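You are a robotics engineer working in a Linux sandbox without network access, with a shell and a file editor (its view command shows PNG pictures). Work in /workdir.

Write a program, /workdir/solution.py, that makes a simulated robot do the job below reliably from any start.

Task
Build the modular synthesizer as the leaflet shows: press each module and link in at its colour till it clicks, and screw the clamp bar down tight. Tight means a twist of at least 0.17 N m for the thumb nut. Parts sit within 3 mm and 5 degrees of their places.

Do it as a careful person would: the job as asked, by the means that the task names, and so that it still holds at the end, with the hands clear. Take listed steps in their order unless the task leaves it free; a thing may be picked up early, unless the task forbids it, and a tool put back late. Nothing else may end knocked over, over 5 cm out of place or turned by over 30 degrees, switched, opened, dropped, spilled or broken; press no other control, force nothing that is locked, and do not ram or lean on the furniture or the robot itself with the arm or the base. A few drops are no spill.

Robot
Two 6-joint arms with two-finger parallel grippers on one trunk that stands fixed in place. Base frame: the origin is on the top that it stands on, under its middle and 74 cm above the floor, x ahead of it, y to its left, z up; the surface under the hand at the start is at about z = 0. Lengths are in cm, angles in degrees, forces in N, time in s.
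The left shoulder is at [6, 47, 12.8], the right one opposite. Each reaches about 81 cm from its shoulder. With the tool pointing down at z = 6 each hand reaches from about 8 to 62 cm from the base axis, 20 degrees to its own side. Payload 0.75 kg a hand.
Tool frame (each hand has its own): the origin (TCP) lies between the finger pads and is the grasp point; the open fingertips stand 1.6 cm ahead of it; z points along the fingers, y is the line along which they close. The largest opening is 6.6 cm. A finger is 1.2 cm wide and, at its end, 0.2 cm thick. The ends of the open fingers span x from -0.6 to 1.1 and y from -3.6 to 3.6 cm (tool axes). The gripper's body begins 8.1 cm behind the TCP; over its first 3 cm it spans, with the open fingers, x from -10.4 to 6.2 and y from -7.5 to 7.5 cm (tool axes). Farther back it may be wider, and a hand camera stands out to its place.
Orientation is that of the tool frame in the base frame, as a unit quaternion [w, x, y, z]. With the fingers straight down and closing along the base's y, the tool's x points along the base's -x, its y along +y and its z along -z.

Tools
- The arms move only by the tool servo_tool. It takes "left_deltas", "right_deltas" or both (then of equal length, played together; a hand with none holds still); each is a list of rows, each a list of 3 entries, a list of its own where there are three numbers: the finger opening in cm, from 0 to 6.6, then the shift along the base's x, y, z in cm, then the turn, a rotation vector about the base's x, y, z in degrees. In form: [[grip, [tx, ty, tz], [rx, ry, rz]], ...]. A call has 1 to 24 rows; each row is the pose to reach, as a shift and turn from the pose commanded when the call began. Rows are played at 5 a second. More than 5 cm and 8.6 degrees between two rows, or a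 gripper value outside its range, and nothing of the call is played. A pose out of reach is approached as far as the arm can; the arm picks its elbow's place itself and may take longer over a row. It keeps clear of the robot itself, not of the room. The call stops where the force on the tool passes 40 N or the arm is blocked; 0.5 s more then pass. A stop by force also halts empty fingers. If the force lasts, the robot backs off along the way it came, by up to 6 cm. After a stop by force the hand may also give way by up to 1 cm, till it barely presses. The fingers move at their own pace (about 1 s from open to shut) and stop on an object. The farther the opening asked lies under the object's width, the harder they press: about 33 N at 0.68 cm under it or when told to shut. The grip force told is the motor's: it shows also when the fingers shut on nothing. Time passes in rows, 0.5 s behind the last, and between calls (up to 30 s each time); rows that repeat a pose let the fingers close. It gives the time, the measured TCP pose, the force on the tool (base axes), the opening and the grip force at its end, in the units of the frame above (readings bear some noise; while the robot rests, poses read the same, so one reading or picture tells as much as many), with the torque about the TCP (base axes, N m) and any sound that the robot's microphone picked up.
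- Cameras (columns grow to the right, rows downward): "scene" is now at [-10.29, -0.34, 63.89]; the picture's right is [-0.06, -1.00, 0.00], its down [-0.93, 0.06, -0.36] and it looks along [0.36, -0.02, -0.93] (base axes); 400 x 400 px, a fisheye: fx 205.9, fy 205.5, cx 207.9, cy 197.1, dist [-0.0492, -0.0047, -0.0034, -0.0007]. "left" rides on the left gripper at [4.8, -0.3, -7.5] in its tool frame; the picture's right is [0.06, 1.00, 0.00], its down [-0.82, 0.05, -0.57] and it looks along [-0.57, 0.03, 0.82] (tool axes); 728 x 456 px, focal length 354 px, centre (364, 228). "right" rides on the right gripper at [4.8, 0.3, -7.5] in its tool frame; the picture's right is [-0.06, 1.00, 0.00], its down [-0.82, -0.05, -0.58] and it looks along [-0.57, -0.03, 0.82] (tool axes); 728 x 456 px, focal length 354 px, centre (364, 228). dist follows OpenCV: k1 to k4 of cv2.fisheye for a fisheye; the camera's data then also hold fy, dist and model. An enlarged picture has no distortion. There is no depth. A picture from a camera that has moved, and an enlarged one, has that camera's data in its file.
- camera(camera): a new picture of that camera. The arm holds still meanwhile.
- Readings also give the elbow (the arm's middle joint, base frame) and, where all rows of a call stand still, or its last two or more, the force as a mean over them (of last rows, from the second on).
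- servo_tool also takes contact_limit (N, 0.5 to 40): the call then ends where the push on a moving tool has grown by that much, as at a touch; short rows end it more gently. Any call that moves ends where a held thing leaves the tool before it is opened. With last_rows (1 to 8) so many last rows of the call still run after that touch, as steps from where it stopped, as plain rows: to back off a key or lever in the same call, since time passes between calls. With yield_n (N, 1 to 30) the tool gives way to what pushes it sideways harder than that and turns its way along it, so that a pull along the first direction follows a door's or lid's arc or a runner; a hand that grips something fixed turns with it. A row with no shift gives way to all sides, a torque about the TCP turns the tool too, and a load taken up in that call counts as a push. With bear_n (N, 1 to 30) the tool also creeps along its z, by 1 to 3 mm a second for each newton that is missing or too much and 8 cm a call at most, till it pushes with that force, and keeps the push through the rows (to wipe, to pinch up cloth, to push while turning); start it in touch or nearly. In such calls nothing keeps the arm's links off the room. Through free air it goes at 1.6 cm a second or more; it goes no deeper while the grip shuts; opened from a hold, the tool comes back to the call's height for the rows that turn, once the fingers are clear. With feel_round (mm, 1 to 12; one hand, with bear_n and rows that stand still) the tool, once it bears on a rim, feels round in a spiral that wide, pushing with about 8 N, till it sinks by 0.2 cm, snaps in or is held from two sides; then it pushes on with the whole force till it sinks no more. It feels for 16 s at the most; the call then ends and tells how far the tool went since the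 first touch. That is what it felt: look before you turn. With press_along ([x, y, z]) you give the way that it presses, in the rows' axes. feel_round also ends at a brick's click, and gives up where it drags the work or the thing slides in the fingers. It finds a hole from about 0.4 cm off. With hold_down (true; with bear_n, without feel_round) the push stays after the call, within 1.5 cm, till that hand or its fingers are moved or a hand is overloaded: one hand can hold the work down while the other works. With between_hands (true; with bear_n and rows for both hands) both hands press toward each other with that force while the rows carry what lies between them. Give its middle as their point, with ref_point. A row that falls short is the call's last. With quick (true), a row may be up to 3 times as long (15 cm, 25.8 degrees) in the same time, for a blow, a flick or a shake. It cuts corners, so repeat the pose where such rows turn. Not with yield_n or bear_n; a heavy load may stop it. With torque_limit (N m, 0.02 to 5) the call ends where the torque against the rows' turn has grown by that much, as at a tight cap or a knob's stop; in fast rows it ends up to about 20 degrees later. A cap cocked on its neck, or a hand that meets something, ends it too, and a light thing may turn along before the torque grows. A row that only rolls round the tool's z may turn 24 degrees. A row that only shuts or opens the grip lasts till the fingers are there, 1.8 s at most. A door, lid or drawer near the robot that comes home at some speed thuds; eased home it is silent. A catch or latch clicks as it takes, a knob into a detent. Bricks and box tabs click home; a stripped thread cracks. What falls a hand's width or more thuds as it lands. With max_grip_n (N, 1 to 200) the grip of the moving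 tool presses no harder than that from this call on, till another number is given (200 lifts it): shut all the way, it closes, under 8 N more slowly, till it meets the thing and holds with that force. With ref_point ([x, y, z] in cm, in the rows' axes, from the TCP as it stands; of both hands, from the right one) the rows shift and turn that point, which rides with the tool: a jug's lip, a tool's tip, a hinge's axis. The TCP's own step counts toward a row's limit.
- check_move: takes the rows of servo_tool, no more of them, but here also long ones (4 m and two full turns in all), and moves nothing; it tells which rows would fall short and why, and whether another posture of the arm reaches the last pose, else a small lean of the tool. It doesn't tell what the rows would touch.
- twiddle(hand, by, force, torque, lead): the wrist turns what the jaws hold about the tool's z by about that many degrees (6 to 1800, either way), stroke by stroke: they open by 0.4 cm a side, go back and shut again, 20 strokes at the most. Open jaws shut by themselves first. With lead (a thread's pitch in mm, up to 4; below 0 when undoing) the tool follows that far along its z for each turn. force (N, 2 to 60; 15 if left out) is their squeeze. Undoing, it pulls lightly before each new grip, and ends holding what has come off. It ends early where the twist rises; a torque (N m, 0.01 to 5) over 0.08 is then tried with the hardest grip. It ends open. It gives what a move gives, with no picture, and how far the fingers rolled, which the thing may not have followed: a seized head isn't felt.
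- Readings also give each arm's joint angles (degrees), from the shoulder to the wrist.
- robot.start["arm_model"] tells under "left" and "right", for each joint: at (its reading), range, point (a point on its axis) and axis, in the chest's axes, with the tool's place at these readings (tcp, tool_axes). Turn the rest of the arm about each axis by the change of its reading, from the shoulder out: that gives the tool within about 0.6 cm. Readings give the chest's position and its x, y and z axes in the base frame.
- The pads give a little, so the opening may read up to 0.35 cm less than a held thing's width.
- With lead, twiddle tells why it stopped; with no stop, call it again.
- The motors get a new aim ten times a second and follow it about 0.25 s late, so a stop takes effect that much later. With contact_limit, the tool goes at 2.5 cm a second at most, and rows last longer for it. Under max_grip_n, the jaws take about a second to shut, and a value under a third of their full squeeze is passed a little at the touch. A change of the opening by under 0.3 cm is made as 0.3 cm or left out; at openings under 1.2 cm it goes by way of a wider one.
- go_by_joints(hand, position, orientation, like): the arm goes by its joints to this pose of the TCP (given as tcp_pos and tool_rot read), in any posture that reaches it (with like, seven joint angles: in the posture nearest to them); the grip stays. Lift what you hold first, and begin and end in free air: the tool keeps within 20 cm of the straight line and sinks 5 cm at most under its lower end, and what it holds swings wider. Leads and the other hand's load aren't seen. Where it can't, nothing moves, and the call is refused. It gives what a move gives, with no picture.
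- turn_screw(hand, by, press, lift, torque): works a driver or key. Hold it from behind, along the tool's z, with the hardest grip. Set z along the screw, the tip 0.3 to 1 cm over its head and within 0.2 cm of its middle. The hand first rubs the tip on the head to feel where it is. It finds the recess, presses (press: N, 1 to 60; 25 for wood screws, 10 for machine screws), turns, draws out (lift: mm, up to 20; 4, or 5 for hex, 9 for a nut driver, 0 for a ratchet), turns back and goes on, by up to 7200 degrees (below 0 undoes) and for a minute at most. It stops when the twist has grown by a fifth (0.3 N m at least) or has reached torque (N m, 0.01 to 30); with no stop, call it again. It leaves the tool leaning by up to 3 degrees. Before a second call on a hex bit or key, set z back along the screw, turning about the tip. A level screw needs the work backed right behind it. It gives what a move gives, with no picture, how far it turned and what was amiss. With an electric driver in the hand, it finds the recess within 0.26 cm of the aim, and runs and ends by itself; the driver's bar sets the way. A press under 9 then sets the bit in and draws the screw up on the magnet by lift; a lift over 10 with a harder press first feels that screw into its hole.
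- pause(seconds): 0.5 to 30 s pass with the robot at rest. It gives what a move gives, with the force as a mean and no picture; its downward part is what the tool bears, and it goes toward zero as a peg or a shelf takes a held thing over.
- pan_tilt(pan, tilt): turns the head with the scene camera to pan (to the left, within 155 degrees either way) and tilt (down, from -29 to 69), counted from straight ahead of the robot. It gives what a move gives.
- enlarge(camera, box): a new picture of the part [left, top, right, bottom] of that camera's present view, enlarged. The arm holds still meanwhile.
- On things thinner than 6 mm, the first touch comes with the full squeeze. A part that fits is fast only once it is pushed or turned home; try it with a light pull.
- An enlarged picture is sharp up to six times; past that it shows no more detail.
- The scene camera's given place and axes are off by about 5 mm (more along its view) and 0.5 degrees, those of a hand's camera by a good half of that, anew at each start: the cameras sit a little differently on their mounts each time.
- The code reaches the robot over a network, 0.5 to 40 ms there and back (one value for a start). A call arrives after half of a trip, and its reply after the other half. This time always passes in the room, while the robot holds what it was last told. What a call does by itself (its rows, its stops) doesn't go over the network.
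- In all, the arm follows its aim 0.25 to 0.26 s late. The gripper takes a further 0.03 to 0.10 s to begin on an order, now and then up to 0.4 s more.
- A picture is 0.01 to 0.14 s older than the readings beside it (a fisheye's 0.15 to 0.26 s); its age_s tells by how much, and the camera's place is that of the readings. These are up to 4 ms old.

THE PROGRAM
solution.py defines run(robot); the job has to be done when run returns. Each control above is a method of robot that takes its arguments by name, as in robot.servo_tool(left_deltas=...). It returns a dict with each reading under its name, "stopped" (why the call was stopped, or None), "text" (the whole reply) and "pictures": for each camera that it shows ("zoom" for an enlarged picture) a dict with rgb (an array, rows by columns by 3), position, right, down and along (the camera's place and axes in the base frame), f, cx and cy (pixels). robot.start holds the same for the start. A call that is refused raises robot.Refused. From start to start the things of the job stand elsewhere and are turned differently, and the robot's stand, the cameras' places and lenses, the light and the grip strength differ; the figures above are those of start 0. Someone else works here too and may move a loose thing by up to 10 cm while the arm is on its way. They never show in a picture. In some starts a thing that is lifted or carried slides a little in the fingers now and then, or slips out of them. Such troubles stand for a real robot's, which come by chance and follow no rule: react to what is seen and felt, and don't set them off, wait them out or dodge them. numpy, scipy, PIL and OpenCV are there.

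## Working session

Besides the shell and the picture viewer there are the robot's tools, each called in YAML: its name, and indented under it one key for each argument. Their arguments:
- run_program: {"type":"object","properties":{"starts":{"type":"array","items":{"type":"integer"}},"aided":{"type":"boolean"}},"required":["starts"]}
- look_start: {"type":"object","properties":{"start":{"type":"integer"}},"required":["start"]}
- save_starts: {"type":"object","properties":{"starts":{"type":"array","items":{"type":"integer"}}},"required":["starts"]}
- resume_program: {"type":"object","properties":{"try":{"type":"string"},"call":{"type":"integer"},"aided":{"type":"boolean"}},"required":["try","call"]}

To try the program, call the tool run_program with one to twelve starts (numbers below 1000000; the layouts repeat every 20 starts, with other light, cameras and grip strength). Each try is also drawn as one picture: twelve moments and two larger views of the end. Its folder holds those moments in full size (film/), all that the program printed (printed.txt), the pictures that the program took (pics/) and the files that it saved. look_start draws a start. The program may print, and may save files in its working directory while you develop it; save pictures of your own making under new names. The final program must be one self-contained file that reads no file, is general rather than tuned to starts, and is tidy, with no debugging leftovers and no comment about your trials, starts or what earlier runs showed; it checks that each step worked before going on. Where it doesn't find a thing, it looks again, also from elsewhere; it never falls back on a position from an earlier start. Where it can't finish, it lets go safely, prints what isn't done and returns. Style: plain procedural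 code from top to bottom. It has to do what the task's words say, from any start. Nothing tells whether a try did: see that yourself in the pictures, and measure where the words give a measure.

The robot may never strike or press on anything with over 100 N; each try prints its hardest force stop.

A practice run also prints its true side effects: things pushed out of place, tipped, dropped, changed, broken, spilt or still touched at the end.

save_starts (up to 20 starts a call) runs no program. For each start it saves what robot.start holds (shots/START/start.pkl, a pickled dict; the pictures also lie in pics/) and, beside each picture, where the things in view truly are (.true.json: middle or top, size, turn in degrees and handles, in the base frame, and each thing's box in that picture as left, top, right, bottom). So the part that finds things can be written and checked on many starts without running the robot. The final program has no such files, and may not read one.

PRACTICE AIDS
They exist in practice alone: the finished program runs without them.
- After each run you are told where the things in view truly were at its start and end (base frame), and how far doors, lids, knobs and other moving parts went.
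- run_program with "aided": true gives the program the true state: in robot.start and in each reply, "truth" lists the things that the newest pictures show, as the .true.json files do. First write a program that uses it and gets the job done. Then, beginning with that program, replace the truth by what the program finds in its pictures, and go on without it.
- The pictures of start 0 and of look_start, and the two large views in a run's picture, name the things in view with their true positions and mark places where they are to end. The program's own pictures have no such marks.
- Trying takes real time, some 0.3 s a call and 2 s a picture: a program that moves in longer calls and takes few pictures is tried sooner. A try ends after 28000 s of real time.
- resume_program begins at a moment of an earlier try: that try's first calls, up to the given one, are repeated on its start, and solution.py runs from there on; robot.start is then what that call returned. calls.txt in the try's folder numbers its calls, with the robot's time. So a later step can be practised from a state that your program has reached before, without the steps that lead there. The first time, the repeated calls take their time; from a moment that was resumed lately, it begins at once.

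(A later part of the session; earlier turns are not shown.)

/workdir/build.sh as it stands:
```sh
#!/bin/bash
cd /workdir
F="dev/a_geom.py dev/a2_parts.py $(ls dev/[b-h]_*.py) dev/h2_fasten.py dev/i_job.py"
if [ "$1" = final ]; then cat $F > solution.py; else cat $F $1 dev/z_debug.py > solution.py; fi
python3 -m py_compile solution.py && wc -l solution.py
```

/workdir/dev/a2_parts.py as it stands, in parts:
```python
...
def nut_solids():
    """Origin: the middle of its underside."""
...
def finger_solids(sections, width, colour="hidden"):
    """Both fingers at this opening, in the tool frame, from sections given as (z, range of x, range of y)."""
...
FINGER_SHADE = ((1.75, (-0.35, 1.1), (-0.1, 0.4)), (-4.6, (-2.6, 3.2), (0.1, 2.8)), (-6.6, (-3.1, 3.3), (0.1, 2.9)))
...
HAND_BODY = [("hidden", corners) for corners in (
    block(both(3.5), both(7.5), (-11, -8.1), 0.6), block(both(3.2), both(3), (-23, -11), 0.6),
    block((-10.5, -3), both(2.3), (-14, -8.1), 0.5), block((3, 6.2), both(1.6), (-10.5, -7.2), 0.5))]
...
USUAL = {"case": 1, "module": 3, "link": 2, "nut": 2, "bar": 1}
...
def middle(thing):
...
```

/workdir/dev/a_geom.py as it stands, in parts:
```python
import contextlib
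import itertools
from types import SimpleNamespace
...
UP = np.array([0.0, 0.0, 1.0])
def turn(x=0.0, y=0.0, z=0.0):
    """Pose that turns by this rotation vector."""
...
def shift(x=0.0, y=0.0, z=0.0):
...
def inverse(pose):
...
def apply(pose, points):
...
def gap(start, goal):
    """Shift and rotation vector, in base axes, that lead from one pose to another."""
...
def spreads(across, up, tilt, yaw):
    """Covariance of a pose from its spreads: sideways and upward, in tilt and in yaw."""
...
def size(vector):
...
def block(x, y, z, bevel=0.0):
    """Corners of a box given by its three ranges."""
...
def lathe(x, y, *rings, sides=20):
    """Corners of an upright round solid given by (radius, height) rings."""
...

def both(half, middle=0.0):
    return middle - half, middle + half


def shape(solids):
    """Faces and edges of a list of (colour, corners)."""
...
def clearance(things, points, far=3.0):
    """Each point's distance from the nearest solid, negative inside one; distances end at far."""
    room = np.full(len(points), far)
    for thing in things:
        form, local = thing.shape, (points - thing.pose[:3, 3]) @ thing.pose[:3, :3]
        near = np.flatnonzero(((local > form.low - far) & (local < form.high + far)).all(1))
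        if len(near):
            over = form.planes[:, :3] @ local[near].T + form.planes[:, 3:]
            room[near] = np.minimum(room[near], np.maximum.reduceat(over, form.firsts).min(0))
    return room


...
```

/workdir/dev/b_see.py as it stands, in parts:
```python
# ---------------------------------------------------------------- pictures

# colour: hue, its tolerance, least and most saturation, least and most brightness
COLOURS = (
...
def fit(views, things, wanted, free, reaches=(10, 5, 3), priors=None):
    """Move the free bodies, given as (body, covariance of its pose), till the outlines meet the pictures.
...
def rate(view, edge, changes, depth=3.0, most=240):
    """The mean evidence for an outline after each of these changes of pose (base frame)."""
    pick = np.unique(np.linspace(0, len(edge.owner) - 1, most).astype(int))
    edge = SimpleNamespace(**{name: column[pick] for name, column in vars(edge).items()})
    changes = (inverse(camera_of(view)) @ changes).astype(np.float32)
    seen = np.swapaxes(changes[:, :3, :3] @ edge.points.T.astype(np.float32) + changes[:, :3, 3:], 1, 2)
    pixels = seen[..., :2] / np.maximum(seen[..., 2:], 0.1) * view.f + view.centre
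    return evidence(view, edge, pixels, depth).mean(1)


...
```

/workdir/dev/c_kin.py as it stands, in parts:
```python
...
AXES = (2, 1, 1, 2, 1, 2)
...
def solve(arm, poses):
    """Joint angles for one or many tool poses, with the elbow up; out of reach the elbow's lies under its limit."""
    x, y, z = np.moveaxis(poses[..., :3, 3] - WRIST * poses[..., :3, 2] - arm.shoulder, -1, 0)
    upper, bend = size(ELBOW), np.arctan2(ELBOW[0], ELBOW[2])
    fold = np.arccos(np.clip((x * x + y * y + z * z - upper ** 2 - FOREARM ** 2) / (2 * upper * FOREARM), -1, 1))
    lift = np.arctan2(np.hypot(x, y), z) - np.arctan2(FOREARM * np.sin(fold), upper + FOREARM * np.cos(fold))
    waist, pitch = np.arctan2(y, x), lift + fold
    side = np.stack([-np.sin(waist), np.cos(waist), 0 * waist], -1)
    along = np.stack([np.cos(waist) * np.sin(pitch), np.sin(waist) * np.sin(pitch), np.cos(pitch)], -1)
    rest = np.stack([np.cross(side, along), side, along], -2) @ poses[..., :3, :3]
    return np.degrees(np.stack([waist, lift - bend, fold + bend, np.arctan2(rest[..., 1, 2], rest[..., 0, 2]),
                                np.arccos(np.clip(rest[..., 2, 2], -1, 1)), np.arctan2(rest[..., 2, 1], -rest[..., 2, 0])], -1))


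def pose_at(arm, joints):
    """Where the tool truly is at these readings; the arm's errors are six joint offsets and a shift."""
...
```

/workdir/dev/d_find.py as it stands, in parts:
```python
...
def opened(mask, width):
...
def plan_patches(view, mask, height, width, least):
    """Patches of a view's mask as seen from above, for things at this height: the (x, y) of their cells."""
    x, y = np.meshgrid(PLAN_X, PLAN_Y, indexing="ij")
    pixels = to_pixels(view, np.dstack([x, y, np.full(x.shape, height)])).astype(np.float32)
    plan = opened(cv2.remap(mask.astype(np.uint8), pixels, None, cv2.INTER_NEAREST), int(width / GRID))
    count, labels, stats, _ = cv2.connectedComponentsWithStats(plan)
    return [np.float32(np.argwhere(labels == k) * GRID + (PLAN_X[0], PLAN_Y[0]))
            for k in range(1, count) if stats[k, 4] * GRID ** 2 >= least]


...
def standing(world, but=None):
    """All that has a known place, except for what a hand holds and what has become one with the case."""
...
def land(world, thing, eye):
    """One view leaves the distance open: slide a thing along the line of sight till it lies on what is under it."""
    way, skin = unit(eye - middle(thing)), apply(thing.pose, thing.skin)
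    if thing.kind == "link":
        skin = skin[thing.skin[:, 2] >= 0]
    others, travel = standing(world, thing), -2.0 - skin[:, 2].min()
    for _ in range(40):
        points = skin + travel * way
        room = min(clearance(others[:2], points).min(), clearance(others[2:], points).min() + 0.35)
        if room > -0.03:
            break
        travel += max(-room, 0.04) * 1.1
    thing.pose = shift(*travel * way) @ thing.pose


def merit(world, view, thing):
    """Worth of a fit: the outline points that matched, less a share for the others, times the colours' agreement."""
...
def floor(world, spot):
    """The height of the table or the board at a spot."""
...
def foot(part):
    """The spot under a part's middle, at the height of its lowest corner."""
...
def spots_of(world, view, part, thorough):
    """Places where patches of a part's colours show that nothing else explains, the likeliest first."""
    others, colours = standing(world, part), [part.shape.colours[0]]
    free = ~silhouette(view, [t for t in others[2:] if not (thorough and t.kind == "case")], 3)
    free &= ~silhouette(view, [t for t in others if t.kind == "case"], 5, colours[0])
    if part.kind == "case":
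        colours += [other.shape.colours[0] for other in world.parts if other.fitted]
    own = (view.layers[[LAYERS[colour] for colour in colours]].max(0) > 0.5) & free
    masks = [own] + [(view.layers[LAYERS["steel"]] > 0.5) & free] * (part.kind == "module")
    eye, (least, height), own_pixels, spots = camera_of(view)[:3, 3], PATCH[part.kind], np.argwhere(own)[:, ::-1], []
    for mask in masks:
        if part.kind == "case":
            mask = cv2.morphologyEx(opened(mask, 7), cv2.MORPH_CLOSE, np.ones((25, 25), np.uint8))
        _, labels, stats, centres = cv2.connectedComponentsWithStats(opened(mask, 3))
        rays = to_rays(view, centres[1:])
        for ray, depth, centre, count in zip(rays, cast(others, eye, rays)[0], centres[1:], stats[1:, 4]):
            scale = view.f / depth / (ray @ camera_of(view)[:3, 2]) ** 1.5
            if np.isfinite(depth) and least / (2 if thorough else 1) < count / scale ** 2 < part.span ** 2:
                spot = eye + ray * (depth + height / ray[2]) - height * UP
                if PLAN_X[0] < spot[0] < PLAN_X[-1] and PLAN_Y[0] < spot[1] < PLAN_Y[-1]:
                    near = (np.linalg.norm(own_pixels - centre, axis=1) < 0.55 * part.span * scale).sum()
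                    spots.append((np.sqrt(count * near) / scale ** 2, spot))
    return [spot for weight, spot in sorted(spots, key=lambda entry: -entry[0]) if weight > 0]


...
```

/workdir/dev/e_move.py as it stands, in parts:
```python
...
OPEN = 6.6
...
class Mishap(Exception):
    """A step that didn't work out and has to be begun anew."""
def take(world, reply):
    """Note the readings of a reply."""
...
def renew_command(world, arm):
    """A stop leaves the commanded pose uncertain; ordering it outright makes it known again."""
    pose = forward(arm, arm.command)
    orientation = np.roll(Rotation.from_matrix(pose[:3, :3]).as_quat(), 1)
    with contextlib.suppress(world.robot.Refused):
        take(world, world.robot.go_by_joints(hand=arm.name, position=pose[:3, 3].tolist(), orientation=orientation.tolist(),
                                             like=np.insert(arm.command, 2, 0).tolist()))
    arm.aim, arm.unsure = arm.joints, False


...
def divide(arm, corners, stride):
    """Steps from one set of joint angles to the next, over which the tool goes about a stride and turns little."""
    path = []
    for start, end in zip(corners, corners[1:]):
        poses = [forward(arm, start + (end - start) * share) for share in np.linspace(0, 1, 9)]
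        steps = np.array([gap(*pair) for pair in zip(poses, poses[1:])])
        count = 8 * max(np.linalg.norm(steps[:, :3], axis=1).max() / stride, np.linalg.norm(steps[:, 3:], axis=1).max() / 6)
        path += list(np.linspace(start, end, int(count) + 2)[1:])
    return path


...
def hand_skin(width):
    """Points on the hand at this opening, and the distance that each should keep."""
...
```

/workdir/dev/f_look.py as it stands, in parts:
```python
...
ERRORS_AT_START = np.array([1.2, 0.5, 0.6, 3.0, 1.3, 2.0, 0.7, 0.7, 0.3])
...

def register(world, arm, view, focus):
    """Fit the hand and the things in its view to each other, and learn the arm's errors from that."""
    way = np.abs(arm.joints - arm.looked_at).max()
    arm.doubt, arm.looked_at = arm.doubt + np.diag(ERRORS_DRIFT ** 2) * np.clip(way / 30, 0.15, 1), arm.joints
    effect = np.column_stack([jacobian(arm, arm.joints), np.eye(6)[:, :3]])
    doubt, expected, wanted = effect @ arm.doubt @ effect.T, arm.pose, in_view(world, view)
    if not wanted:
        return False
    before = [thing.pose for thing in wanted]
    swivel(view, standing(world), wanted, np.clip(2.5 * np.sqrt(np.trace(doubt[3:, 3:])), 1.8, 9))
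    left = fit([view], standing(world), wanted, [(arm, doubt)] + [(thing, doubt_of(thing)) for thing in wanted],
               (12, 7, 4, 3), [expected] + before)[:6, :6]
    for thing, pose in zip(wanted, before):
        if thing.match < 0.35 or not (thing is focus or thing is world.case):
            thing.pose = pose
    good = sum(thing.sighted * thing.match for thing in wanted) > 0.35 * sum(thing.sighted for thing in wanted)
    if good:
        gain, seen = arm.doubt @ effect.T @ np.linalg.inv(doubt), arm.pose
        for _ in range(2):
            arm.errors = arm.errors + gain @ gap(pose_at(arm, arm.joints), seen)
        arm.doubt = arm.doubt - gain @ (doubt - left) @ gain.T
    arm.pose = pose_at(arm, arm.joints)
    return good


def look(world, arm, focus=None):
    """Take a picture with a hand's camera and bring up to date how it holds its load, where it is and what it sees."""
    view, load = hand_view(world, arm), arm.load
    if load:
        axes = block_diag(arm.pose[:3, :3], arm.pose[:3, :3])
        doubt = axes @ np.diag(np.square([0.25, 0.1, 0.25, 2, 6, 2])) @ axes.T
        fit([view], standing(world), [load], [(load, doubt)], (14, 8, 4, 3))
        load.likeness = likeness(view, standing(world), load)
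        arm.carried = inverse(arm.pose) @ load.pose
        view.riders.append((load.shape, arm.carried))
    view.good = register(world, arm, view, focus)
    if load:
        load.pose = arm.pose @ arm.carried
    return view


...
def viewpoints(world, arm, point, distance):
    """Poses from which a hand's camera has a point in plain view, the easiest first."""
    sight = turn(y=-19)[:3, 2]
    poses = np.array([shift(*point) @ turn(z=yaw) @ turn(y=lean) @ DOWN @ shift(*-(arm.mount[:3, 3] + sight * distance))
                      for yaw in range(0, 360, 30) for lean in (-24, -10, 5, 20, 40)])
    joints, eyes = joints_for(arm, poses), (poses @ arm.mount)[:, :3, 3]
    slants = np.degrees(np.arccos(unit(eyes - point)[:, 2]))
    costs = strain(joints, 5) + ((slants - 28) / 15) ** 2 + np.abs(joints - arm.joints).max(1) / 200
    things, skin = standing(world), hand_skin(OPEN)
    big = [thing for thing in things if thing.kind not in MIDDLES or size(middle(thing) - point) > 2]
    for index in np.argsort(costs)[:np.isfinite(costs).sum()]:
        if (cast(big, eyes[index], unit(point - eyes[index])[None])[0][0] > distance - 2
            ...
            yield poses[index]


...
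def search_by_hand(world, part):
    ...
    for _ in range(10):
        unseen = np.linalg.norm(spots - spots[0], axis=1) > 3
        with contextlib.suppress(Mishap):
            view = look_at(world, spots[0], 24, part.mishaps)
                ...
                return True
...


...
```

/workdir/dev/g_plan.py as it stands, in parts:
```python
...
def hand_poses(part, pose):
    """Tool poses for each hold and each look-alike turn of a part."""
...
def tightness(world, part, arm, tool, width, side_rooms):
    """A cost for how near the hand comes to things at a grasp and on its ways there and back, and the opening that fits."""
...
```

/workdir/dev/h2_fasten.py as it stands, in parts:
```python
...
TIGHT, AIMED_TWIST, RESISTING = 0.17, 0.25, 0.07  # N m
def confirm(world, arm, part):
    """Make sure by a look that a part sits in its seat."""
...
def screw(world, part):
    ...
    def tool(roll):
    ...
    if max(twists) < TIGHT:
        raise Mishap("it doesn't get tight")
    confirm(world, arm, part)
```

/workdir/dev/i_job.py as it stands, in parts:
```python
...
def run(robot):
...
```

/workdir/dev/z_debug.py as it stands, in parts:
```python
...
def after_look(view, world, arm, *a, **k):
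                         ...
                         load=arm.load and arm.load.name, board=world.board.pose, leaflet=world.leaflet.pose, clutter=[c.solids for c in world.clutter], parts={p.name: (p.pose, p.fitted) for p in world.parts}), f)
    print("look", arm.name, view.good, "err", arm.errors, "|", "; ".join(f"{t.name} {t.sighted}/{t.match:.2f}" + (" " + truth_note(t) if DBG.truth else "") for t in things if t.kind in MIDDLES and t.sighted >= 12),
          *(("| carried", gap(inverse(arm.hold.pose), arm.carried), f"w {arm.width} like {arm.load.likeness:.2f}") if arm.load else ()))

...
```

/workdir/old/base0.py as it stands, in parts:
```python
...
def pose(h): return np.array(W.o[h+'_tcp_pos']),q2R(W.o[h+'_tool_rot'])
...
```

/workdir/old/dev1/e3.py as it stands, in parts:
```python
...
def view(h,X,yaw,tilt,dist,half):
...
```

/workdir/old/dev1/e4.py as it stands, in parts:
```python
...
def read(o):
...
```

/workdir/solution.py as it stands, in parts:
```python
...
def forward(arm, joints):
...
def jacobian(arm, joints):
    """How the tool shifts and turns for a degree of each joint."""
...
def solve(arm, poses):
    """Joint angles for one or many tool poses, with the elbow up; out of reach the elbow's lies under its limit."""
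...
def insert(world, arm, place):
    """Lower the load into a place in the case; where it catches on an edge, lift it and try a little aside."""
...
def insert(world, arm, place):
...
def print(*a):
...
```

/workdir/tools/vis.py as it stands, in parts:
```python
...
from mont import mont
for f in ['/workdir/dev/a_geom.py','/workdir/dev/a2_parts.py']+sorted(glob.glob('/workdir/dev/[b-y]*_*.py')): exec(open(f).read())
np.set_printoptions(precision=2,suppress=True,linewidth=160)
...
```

View /workdir/start0/pics/000_scene.png

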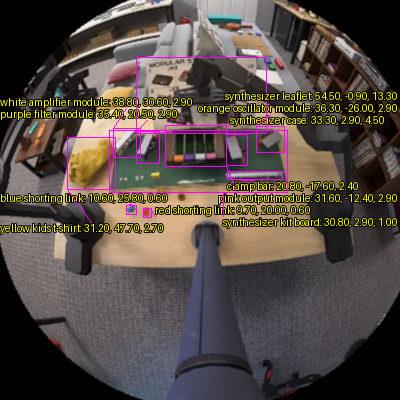

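```bash
cd /workdir && rm -rf old/dev_ctx8 && cp -r dev old/dev_ctx8 && ./build.sh final && python3 - <<'E'
import ast,re,collections
src=open('solution.py').read()
t=ast.parse(src)
names=collections.Counter(n.id for n in ast.walk(t) if isinstance(n,ast.Name) and isinstance(n.ctx,ast.Load))
defs=[n.name for n in t.body if isinstance(n,(ast.FunctionDef,ast.ClassDef))]
for n in t.body:
    if isinstance(n,ast.Assign):
        for x in ast.walk(n.targets[0]):
            if isinstance(x,ast.Name): defs.append(x.id)
print('unused globals',[d for d in defs if not names[d]])
print('dups',[d for d,c in collections.Counter(defs).items() if c>1])
attrs=collections.Counter(n.attr for n in ast.walk(t) if isinstance(n,ast.Attribute) and isinstance(n.ctx,ast.Load))
st={n.attr for n in ast.walk(t) if isinstance(n,ast.Attribute) and isinstance(n.ctx,ast.Store)}
for n in ast.walk(t):
    if isinstance(n,ast.Call) and getattr(n.func,'id','')=='SimpleNamespace':
        st|={k.arg for k in n.keywords if k.arg}
print('unread attrs',[a for a in st if not attrs[a]])
for f in ast.walk(t):
    if isinstance(f,ast.FunctionDef):
        loads={n.id for n in ast.walk(f) if isinstance(n,ast.Name) and isinstance(n.ctx,ast.Load)}
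        stores={n.id for n in ast.walk(f) if isinstance(n,ast.Name) and isinstance(n.ctx,ast.Store)}|{a.arg for a in f.args.args}
        u=stores-loads-{'_'}
        if u: print(f.name,'unused locals',u)
        sh=stores&set(defs)
        if sh: print(f.name,'shadows',sh)
L=src.split('\n')
print(len(L), 'lines; >120:',sum(len(l)>120 for l in L),'>130:',sum(len(l)>130 for l in L))
E
grep -n '.\{121,\}' dev/[a-i]*.py | cut -c1-200; python3 -m pyflakes solution.py 2>&1 | head
```

```text
1850 solution.py
unused globals []
dups []
unread attrs ['good']
both shadows {'middle'}
clearance shadows {'room'}
rate shadows {'pick'}
plan_patches shadows {'plan'}
land shadows {'travel', 'room'}
spots_of unused locals {'labels'}
viewpoints shadows {'sight'}
turning_range shadows {'run'}
1851 lines; >120: 36 >130: 2
dev/a2_parts.py:3:# The leaflet's order, which is also that of the bays, with the colours of each module's two jacks and its knobs' places.
dev/a2_parts.py:27:              ("black", block(both(7.5), both(4.9), (-3.9, -3.42))), ("green", block(both(7.5), both(2.5), (-3.42, -BODY)))]
dev/a2_parts.py:49:    return [("brass", lathe(0, 0, (1.26, 0.5), (1.26, 1.5), (1.2, 1.55))), ("brass", lathe(0, 0, (0.74, 0), (0.74, 0.5))),
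dev/a2_parts.py:61:    sockets = [("white", lathe(x + side, -8.5, (0.59, BOARD_TOP), (0.59, 1.9))) for x in (-27, -20.5, -14) for side in both(0.95)]
dev/a2_parts.py:77:        solids += [lathe(6, y, (11, 0), (11, 1.2), sides=12), lathe(6, y, (8, 0), (10, 7), (10, 13), (7.5, 17), sides=12)]
dev/a2_parts.py:119:    thing = SimpleNamespace(name=name, kind=kind, solids=solids, shape=shape(solids), pose=pose, seat=None, fitted=False,
dev/b_see.py:94:    """A grid of pixels over a thing at some pose: whether it is due there, the colour due and how like that it looks."""
dev/b_see.py:156:    offset = steps[2:-2, None] + np.clip(0.5 * (after - before) / np.maximum(2 * here - before - after, 1e-6), -0.5, 0.5)
dev/c_kin.py:25:    return np.column_stack([np.append(np.radians(np.cross(frame[:3, axis], tool[:3, 3] - frame[:3, 3])), frame[:3, axis])
dev/c_kin.py:40:                                np.arccos(np.clip(rest[..., 2, 2], -1, 1)), np.arctan2(rest[..., 2, 1], -rest[..., 2, 0])], -1))
dev/d_find.py:63:        doubt = spreads(*{"board": (0.1, 0.02, 0.05, 0.2), "case": (0.15, 0.003, 0.02, 0.5)}.get(thing.kind, (0.4, 0.15, 4, 5)))
dev/d_find.py:64:    free = block_diag(np.eye(3), np.eye(3) - 0.99 * (thing.kind == "bar") * np.outer(thing.pose[:3, 0], thing.pose[:3, 0]))
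dev/d_find.py:85:    sunk = apply(thing.pose, thing.shape.corners)[:, 2].min() < floor(world, middle(thing)) - 0.5 and thing.kind == "link"
dev/d_find.py:125:        results.append((merit(world, view, thing) * (1.0 if rank < USUAL[thing.kind] else 0.8), thing.pose, thing.sighted, thing.match, thing.likeness))
dev/d_find.py:249:        rings = [np.column_stack([centre + (hull - centre) * part, np.full(len(hull), z)]) for part, z in ((1, 0), (0.92, 4), (0.5, 9))]
dev/e_move.py:37:    The command keeps its lead over the aim. Afterwards the aim follows the readings, unless the arm is touching something.
dev/e_move.py:63:        take(world, world.robot.go_by_joints(hand=arm.name, position=pose[:3, 3].tolist(), orientation=orientation.tolist(),
dev/e_move.py:87:        count = 8 * max(np.linalg.norm(steps[:, :3], axis=1).max() / stride, np.linalg.norm(steps[:, 3:], axis=1).max() / 6)
dev/e_move.py:121:    """Sink from one height over a tool pose to another, or till something holds the tool up; tells the height reached."""
dev/e_move.py:148:    return points, 0.08 + 0.06 * np.linalg.norm(np.maximum(np.abs(points - (0, 0, 1.6)) - (1, width / 2 + 0.5, 1), 0), axis=1)
dev/e_move.py:176:        due = np.minimum(np.minimum(ends[0] + 0.5 * np.arange(len(path)), ends[1] + 0.5 * np.arange(len(path))[::-1]), 2.5)
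dev/f_look.py:11:    pose[:3, :3] = Rotation.from_matrix(np.column_stack([picture[axis] for axis in ("right", "down", "along")])).as_matrix()
dev/f_look.py:23:    return world.robot.enlarge(camera="scene", box=[*(spot - half).tolist(), *(spot + half).tolist()])["pictures"]["zoom"]
dev/f_look.py:116:    things = standing(world) + [SimpleNamespace(shape=shape(HAND_BODY + finger_solids(FINGER_SHADE, arm.width)), pose=arm.pose)]
dev/f_look.py:120:    fit([view], things, [case, load], [(head, spreads(0.1, 0.1, 0.1, 0.1)), (load, spreads(0.25, 0.04, 0.4, 0.5))], (9, 5, 3))
dev/f_look.py:199:    spots = np.array([(x, y, floor(world, (x, y, 0)) + 0.6) for x in np.arange(4, 48, 1.5) for y in np.arange(-45, 45, 1.5)])
dev/f_look.py:201:    spots = np.vstack([middle(world.case) + 4 * UP, spots[np.argsort(np.linalg.norm(spots - middle(world.case), axis=1))]])
dev/f_look.py:208:            unseen &= hidden_spots(world, camera_of(view)[:3, 3], spots) | (np.linalg.norm(spots - spots[0], axis=1) > 10)
dev/g_plan.py:54:    spots = np.array([(x, y, floor(world, (x, y, 0))) for x in np.arange(13, 41, 2.0) for y in np.arange(-38, 38.1, 2.0)])
dev/g_plan.py:99:    """A cost for how near the hand comes to things at a grasp and on its ways there and back, and the opening that fits."""
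dev/g_plan.py:124:        costs[0] += 1.5 * (np.abs(inverse(tool) @ hand_poses(part, part.pose) - np.eye(4)) < (0.25, 0.25, 0.25, 2)).all((-1, -2))
dev/g_plan.py:154:                    extra, openings[stop, key, twin] = tightness(world, part, world.arms[arm], poses[-1] @ holds[hold].pose,
dev/h2_fasten.py:25:        cost = max(strain(joints_for(arm, shift(z=z) @ tool), 2) for z in (0, 3)) + size(arm.pose[:3, 3] - tool[:3, 3]) / 100
dev/h2_fasten.py:54:    runs = [[roll for roll, _ in run] for free, run in itertools.groupby(zip(angles, clear), lambda entry: entry[1]) if free]
dev/h2_fasten.py:76:    while arm.aim[5] < last - 1 and np.mean(twists[-2:]) < AIMED_TWIST and sum(twist > RESISTING for twist in twists) < 10:
dev/i_job.py:11:        world.arms.append(SimpleNamespace(name=name, shoulder=shoulder, errors=np.zeros(9), doubt=np.diag(ERRORS_AT_START ** 2),
python3.13: No module named pyflakes
```

```bash
cd /workdir && cat > /tmp/tidy.py <<'E'
def sub(f, *pairs):
    p='/workdir/dev/'+f; s=open(p).read()
    for a,b in pairs:
        assert s.count(a)==1,(f,a,s.count(a))
        s=s.replace(a,b)
    open(p,'w').write(s)

sub('a_geom.py',
("import contextlib\n", '''"""Builds the modular synthesizer: modules, clamp bar, thumb nuts and links, in the leaflet's order.

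The kit is modelled as convex solids whose outlines are fitted to the cameras' pictures. That tells where the parts
lie, how a part sits in the fingers and by how much the soft arms are off their readings. Each part is picked up, taken
anew where it lies awkwardly, lowered into its seat and pressed or screwed home; after a mishap it is begun anew.
"""
import contextlib
'''),
("def both(half, middle=0.0):\n    return middle - half, middle + half", "def both(half, centre=0.0):\n    return centre - half, centre + half"),
("    room = np.full(len(points), far)", "    distances = np.full(len(points), far)"),
("            room[near] = np.minimum(room[near], np.maximum.reduceat(over, form.firsts).min(0))\n    return room",
 "            distances[near] = np.minimum(distances[near], np.maximum.reduceat(over, form.firsts).min(0))\n    return distances"),
)
sub('a2_parts.py',
("# The leaflet's order, which is also that of the bays, with the colours of each module's two jacks and its knobs' places.",
 "# In the leaflet's order, which is also that of the bays: each module's jack colours and the places of its knobs."),
('''("black", block(both(7.5), both(4.9), (-3.9, -3.42))), ("green"''', '''("black", block(both(7.5), both(4.9), (-3.9, -3.42))),\n              ("green"'''),
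('''    return [("brass", lathe(0, 0, (1.26, 0.5), (1.26, 1.5), (1.2, 1.55))), ("brass", lathe(0, 0, (0.74, 0), (0.74, 0.5))),
            *(("hole", lathe(0, 0, (r, z - 0.005), (r, z + 0.005), sides=12)) for r, z in ((0.4, 0), (0.3, 1.55)))]''',
 '''    holes = [("hole", lathe(0, 0, (r, z - 0.005), (r, z + 0.005), sides=12)) for r, z in ((0.4, 0), (0.3, 1.55))]
    return [("brass", lathe(0, 0, (1.26, 0.5), (1.26, 1.5), (1.2, 1.55))),
            ("brass", lathe(0, 0, (0.74, 0), (0.74, 0.5)))] + holes'''),
("(0.59, 1.9))) for x in (-27", "(0.59, 1.9)))\n               for x in (-27"),
("(11, 1.2), sides=12), lathe(6, y, (8", "(11, 1.2), sides=12),\n                   lathe(6, y, (8"),
('''pose=pose, seat=None, fitted=False,
                            was_home''', '''pose=pose, seat=None,
                            fitted=False, was_home'''),
)
sub('b_see.py',
('# ---------------------------------------------------------------- pictures', '\n\n# ---------------------------------------------------------------- pictures'),
('"""A grid of pixels over a thing at some pose: whether it is due there, the colour due and how like that it looks."""',
 '"""Pixels all over a thing at some pose: whether it is due there, the colour due and how like that it looks."""'),
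("    offset = steps[2:-2, None] + np.clip(0.5 * (after - before) / np.maximum(2 * here - before - after, 1e-6), -0.5, 0.5)",
 "    peak = 0.5 * (after - before) / np.maximum(2 * here - before - after, 1e-6)\n    offset = steps[2:-2, None] + np.clip(peak, -0.5, 0.5)"),
("    pick = np.unique(np.linspace(0, len(edge.owner) - 1, most).astype(int))\n    edge = SimpleNamespace(**{name: column[pick]",
 "    chosen = np.unique(np.linspace(0, len(edge.owner) - 1, most).astype(int))\n    edge = SimpleNamespace(**{name: column[chosen]"),
)
sub('c_kin.py',
('''    return np.column_stack([np.append(np.radians(np.cross(frame[:3, axis], tool[:3, 3] - frame[:3, 3])), frame[:3, axis])
                            for frame, axis in zip(frames, AXES)])''',
 '''    axes = np.array([frame[:3, axis] for frame, axis in zip(frames, AXES)])
    levers = tool[:3, 3] - np.array(frames)[:, :3, 3]
    return np.column_stack([np.radians(np.cross(axes, levers)), axes]).T'''),
('''    return np.degrees(np.stack([waist, lift - bend, fold + bend, np.arctan2(rest[..., 1, 2], rest[..., 0, 2]),
                                np.arccos(np.clip(rest[..., 2, 2], -1, 1)), np.arctan2(rest[..., 2, 1], -rest[..., 2, 0])], -1))''',
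 '''    wrist = [np.arctan2(rest[..., 1, 2], rest[..., 0, 2]), np.arccos(np.clip(rest[..., 2, 2], -1, 1)),
             np.arctan2(rest[..., 2, 1], -rest[..., 2, 0])]
    return np.degrees(np.stack([waist, lift - bend, fold + bend, *wrist], -1))'''),
)
sub('d_find.py',
("    plan = opened(cv2.remap(", "    cells = opened(cv2.remap("),
("cv2.connectedComponentsWithStats(plan)", "cv2.connectedComponentsWithStats(cells)"),
('''        doubt = spreads(*{"board": (0.1, 0.02, 0.05, 0.2), "case": (0.15, 0.003, 0.02, 0.5)}.get(thing.kind, (0.4, 0.15, 4, 5)))
    free = block_diag(np.eye(3), np.eye(3) - 0.99 * (thing.kind == "bar") * np.outer(thing.pose[:3, 0], thing.pose[:3, 0]))''',
 '''        steady = {"board": (0.1, 0.02, 0.05, 0.2), "case": (0.15, 0.003, 0.02, 0.5)}
        doubt = spreads(*steady.get(thing.kind, (0.4, 0.15, 4, 5)))
    roll = np.outer(thing.pose[:3, 0], thing.pose[:3, 0]) * (thing.kind == "bar")
    free = block_diag(np.eye(3), np.eye(3) - 0.99 * roll)'''),
('''    others, travel = standing(world, thing), -2.0 - skin[:, 2].min()
    for _ in range(40):
        points = skin + travel * way
        room = min(clearance(others[:2], points).min(), clearance(others[2:], points).min() + 0.35)
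        if room > -0.03:
            break
        travel += max(-room, 0.04) * 1.1
    thing.pose = shift(*travel * way) @ thing.pose''',
 '''    others, slide = standing(world, thing), -2.0 - skin[:, 2].min()
    for _ in range(40):
        points = skin + slide * way
        spare = min(clearance(others[:2], points).min(), clearance(others[2:], points).min() + 0.35)
        if spare > -0.03:
            break
        slide += max(-spare, 0.04) * 1.1
    thing.pose = shift(*slide * way) @ thing.pose'''),
('''    sunk = apply(thing.pose, thing.shape.corners)[:, 2].min() < floor(world, middle(thing)) - 0.5 and thing.kind == "link"''',
 '''    sunk = thing.kind == "link" and foot(thing)[2] < floor(world, middle(thing)) - 0.5'''),
('''        results.append((merit(world, view, thing) * (1.0 if rank < USUAL[thing.kind] else 0.8), thing.pose, thing.sighted, thing.match, thing.likeness))''',
 '''        worth = merit(world, view, thing) * (1.0 if rank < USUAL[thing.kind] else 0.8)
        results.append((worth, thing.pose, thing.sighted, thing.match, thing.likeness))'''),
("_, labels, stats, centres = cv2", "_, _, stats, centres = cv2"),
("np.full(len(hull), z)]) for part, z in ((1, 0), (0.92, 4), (0.5, 9))]", "np.full(len(hull), z)])\n                 for part, z in ((1, 0), (0.92, 4), (0.5, 9))]"),
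)
sub('e_move.py',
("    The command keeps its lead over the aim. Afterwards the aim follows the readings, unless the arm is touching something.",
 "    The command keeps its lead over the aim. Afterwards the aim follows the readings, unless the arm is touching."),
('''        take(world, world.robot.go_by_joints(hand=arm.name, position=pose[:3, 3].tolist(), orientation=orientation.tolist(),
                                             like=''', '''        take(world, world.robot.go_by_joints(hand=arm.name, position=pose[:3, 3].tolist(),
                                             orientation=orientation.tolist(), like='''),
('''        count = 8 * max(np.linalg.norm(steps[:, :3], axis=1).max() / stride, np.linalg.norm(steps[:, 3:], axis=1).max() / 6)''',
 '''        count = 8 * max(max(size(step[:3]) / stride, size(step[3:]) / 6) for step in steps)'''),
("        steps = np.array([gap(*pair) for pair in zip(poses, poses[1:])])", "        steps = [gap(*pair) for pair in zip(poses, poses[1:])]"),
('"""Sink from one height over a tool pose to another, or till something holds the tool up; tells the height reached."""',
 '"""Sink from one height over a tool pose to another, or till something holds the tool up; tells where it got."""'),
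("    return points, 0.08 + 0.06 * np.linalg.norm(np.maximum(np.abs(points - (0, 0, 1.6)) - (1, width / 2 + 0.5, 1), 0), axis=1)",
 "    from_tips = np.maximum(np.abs(points - (0, 0, 1.6)) - (1, width / 2 + 0.5, 1), 0)\n    return points, 0.08 + 0.06 * np.linalg.norm(from_tips, axis=1)"),
("        due = np.minimum(np.minimum(ends[0] + 0.5 * np.arange(len(path)), ends[1] + 0.5 * np.arange(len(path))[::-1]), 2.5)",
 "        ramp = 0.5 * np.arange(len(path))\n        due = np.minimum(np.minimum(ends[0] + ramp, ends[1] + ramp[::-1]), 2.5)"),
)
sub('f_look.py',
('''    pose[:3, :3] = Rotation.from_matrix(np.column_stack([picture[axis] for axis in ("right", "down", "along")])).as_matrix()''',
 '''    axes = np.column_stack([picture[axis] for axis in ("right", "down", "along")])
    pose[:3, :3] = Rotation.from_matrix(axes).as_matrix()'''),
('''    return world.robot.enlarge(camera="scene", box=[*(spot - half).tolist(), *(spot + half).tolist()])["pictures"]["zoom"]''',
 '''    return world.robot.enlarge(camera="scene", box=np.append(spot - half, spot + half).tolist())["pictures"]["zoom"]'''),
('''    things = standing(world) + [SimpleNamespace(shape=shape(HAND_BODY + finger_solids(FINGER_SHADE, arm.width)), pose=arm.pose)]''',
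 '''    hand = SimpleNamespace(shape=shape(HAND_BODY + finger_solids(FINGER_SHADE, arm.width)), pose=arm.pose)
    things = standing(world) + [hand]'''),
('''    fit([view], things, [case, load], [(head, spreads(0.1, 0.1, 0.1, 0.1)), (load, spreads(0.25, 0.04, 0.4, 0.5))], (9, 5, 3))''',
 '''    free = [(head, spreads(0.1, 0.1, 0.1, 0.1)), (load, spreads(0.25, 0.04, 0.4, 0.5))]
    fit([view], things, [case, load], free, (9, 5, 3))'''),
('''floor(world, (x, y, 0)) + 0.6) for x in np.arange(4, 48''', '''floor(world, (x, y, 0)) + 0.6)\n                      for x in np.arange(4, 48'''),
('''    spots = np.vstack([middle(world.case) + 4 * UP, spots[np.argsort(np.linalg.norm(spots - middle(world.case), axis=1))]])''',
 '''    centre = middle(world.case)
    spots = np.vstack([centre + 4 * UP, spots[np.argsort(np.linalg.norm(spots - centre, axis=1))]])'''),
('''        unseen = np.linalg.norm(spots - spots[0], axis=1) > 3
''', '''        away = np.linalg.norm(spots - spots[0], axis=1)
        unseen = away > 3
'''),
("| (np.linalg.norm(spots - spots[0], axis=1) > 10)", "| (away > 10)"),
("    sight = turn(y=-19)[:3, 2]\n", "    eye_to_point = arm.mount[:3, 3] + turn(y=-19)[:3, 2] * distance\n"),
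("shift(*-(arm.mount[:3, 3] + sight * distance))", "shift(*-eye_to_point)"),
("    view.good = register(world, arm, view, focus)", "    register(world, arm, view, focus)"),
("    if not wanted:\n        return False\n", "    if not wanted:\n        return\n"),
('''    good = sum(thing.sighted * thing.match for thing in wanted) > 0.35 * sum(thing.sighted for thing in wanted)
    if good:
''', '''    if sum(thing.sighted * thing.match for thing in wanted) > 0.35 * sum(thing.sighted for thing in wanted):
'''),
("    arm.pose = pose_at(arm, arm.joints)\n    return good\n", "    arm.pose = pose_at(arm, arm.joints)\n"),
)
sub('f_look.py', ("eye_to_point = ", "target = "), ("shift(*-eye_to_point)", "shift(*-target)"))
sub('g_plan.py',
("floor(world, (x, y, 0))) for x in np.arange(13", "floor(world, (x, y, 0)))\n                      for x in np.arange(13"),
('"""A cost for how near the hand comes to things at a grasp and on its ways there and back, and the opening that fits."""',
 '"""A cost for how near the hand comes to things at a grasp and on its ways, and the opening that fits."""'),
("        costs[0] += 1.5 * (np.abs(inverse(tool) @ hand_poses(part, part.pose) - np.eye(4)) < (0.25, 0.25, 0.25, 2)).all((-1, -2))",
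 "        unlike = np.abs(inverse(tool) @ hand_poses(part, part.pose) - np.eye(4))\n        costs[0] += 1.5 * (unlike < (0.25, 0.25, 0.25, 2)).all((-1, -2))"),
('''                    extra, openings[stop, key, twin] = tightness(world, part, world.arms[arm], poses[-1] @ holds[hold].pose,
                                                                 holds[hold].width, side_rooms)''',
 '''                    extra, openings[stop, key, twin] = tightness(
                        world, part, world.arms[arm], poses[-1] @ holds[hold].pose, holds[hold].width, side_rooms)'''),
)
sub('h2_fasten.py',
('''for z in (0, 3)) + size(arm.pose[:3, 3] - tool[:3, 3]) / 100
        options.append((cost + (spare < 0.1) * (5 - spare), arm, place))''',
 '''for z in (0, 3))
        options.append((cost + size(arm.pose[:3, 3] - tool[:3, 3]) / 100 + (spare < 0.1) * (5 - spare), arm, place))'''),
('''    runs = [[roll for roll, _ in run] for free, run in itertools.groupby(zip(angles, clear), lambda entry: entry[1]) if free]
    widest = max(runs, key=len, default=[])''',
 '''    spans = itertools.groupby(zip(angles, clear), lambda entry: entry[1])
    widest = max(([roll for roll, _ in span] for free, span in spans if free), key=len, default=[])'''),
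('''    while arm.aim[5] < last - 1 and np.mean(twists[-2:]) < AIMED_TWIST and sum(twist > RESISTING for twist in twists) < 10:''',
 '''    while (arm.aim[5] < last - 1 and np.mean(twists[-2:]) < AIMED_TWIST
           and sum(twist > RESISTING for twist in twists) < 10):'''),
('''        raise Mishap("it doesn't get tight")
    confirm(world, arm, part)''', '''        raise Mishap("it doesn't get tight")
    confirm(world, arm, part)
    print(f"{part.name}: tight at {max(twists):.2f} N m")'''),
)
sub('i_job.py',
('''errors=np.zeros(9), doubt=np.diag(ERRORS_AT_START ** 2),
                                          way=np.zeros(6), grip=OPEN, load=None, unsure=True, tint=np.ones(3)))''',
 '''errors=np.zeros(9), way=np.zeros(6), grip=OPEN,
                                          doubt=np.diag(ERRORS_AT_START ** 2), load=None, unsure=True, tint=np.ones(3)))'''),
)
sub('z_debug.py', ("view.good, ", ""))
E
python3 /tmp/tidy.py && ./build.sh final && grep -n '.\{121,\}' solution.py | cut -c1-200; grep -n -B3 '^# ------' solution.py | head -70
```

```text
1879 solution.py
906:                                             orientation=orientation.tolist(), like=np.insert(arm.command, 2, 0).tolist()))
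14-from scipy.spatial import ConvexHull
15-from scipy.spatial.transform import Rotation
16-
17:# ---------------------------------------------------------------- poses (4 x 4, cm and degrees)
--
77-    return float(np.degrees(np.arccos(np.clip(unit(a) @ unit(b), -1, 1))))
78-
79-
80:# ---------------------------------------------------------------- shapes made of convex solids
--
165-            depth[chosen], hit_thing[chosen], hit_solid[chosen] = enter[better], index, solid
166-    return depth, hit_thing, hit_solid
167-
168:# ---------------------------------------------------------------- the kit
--
305-    return shift(spot[0], spot[1], spot[2] - apply(pose, thing.shape.corners)[:, 2].min()) @ pose
306-
307-
308:# ---------------------------------------------------------------- pictures
--
530-    view.body.pose = inverse(changes[rate(view, edge, changes, 4.0).argmax()]) @ view.body.pose
531-
532-
533:# ---------------------------------------------------------------- the arms' kinematics
--
587-    left = np.minimum(joints - LOW, HIGH - joints).min(-1)
588-    return np.where(left < spare, np.inf, (np.maximum(25 - left, 0) / 25) ** 2)
589-
590:# ---------------------------------------------------------------- finding the parts
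--
841-                 for part, z in ((1, 0), (0.92, 4), (0.5, 9))]
842-        world.clutter.append(new_thing("heap", "heap", [("any", np.concatenate(rings))], np.eye(4)))
843-
844:# ---------------------------------------------------------------- moving
--
1043-        if other is not arm or arm.unsure:
1044-            park(world, other)
1045-
1046:# ---------------------------------------------------------------- looking
--
1273-    if not search_by_hand(world, part):
1274-        raise Mishap("it can't be found")
1275-
1276:# ---------------------------------------------------------------- planning grasps
--
1437-        if sound:
1438-            return moves
1439-
1440:# ---------------------------------------------------------------- picking up and putting down
--
1573-    raise Mishap("it keeps lying awkwardly")
1574-
1575-
1576:# ---------------------------------------------------------------- pressing and screwing
--
1700-    confirm(world, arm, part)
1701-    print(f"{part.name}: tight at {max(twists):.2f} N m")
1702-
1703:# ---------------------------------------------------------------- the job
```

```bash
cd /workdir && for f in a2_parts d_find e_move f_look g_plan h_handle i_job; do sed -i '1i\\' dev/$f.py; done
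python3 - <<'E'
p='/workdir/dev/e_move.py'; s=open(p).read()
a='''    with contextlib.suppress(world.robot.Refused):
        take(world, world.robot.go_by_joints(hand=arm.name, position=pose[:3, 3].tolist(),
                                             orientation=orientation.tolist(), like=np.insert(arm.command, 2, 0).tolist()))'''
b='''    posture = np.insert(arm.command, 2, 0)
    with contextlib.suppress(world.robot.Refused):
        take(world, world.robot.go_by_joints(hand=arm.name, position=pose[:3, 3].tolist(),
                                             orientation=orientation.tolist(), like=posture.tolist()))'''
assert a in s; open(p,'w').write(s.replace(a,b))
E
./build.sh final && grep -c '.\{121,\}' solution.py; python3 - <<'E'
import re
s=open('/workdir/solution.py').read()
print('4+ blank', len(re.findall(r'\n\n\n\n',s)), 'sections', [(len(m.group(1))) for m in re.finditer(r'(\n+)# ------',s)])
# compare numerics with the untidied version
import importlib.util, subprocess, numpy as np
subprocess.run('cd /workdir/old/dev_ctx8 && cat a_geom.py a2_parts.py [b-h]_*.py h2_fasten.py i_job.py > /tmp/oldsol.py',shell=True)
def load(p,n):
    sp=importlib.util.spec_from_file_location(n,p); m=importlib.util.module_from_spec(sp); sp.loader.exec_module(m); return m
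A=load('/tmp/oldsol.py','a'); B=load('/workdir/solution.py','b')
from types import SimpleNamespace as S
arm=S(shoulder=np.array([6,47,12.8]),errors=np.zeros(9))
q=np.array([20,-10,90,10,80,30.]); q2=q+[30,10,-20,40,-10,90]
print(np.abs(A.jacobian(arm,q)-B.jacobian(arm,q)).max(), np.abs(A.solve(arm,A.forward(arm,q))-B.solve(arm,B.forward(arm,q))).max())
print(np.abs(np.array(A.divide(arm,[q,q2],3))-np.array(B.divide(arm,[q,q2],3))).max(), np.abs(A.hand_skin(3)[1]-B.hand_skin(3)[1]).max())
print([ (x[0]==y[0], np.abs(x[1]-y[1]).max()) for x,y in zip(A.nut_solids(),B.nut_solids())])
E
```

```text
1887 solution.py
0
4+ blank 0 sections [2, 3, 3, 3, 3, 3, 3, 3, 3, 3, 3, 3]
0.0 0.0
0.0 0.0
[(True, np.float64(0.0)), (True, np.float64(0.0)), (True, np.float64(0.0)), (True, np.float64(0.0))]
```

```bash
cd /workdir && ./build.sh
```

```text
2025 solution.py
```

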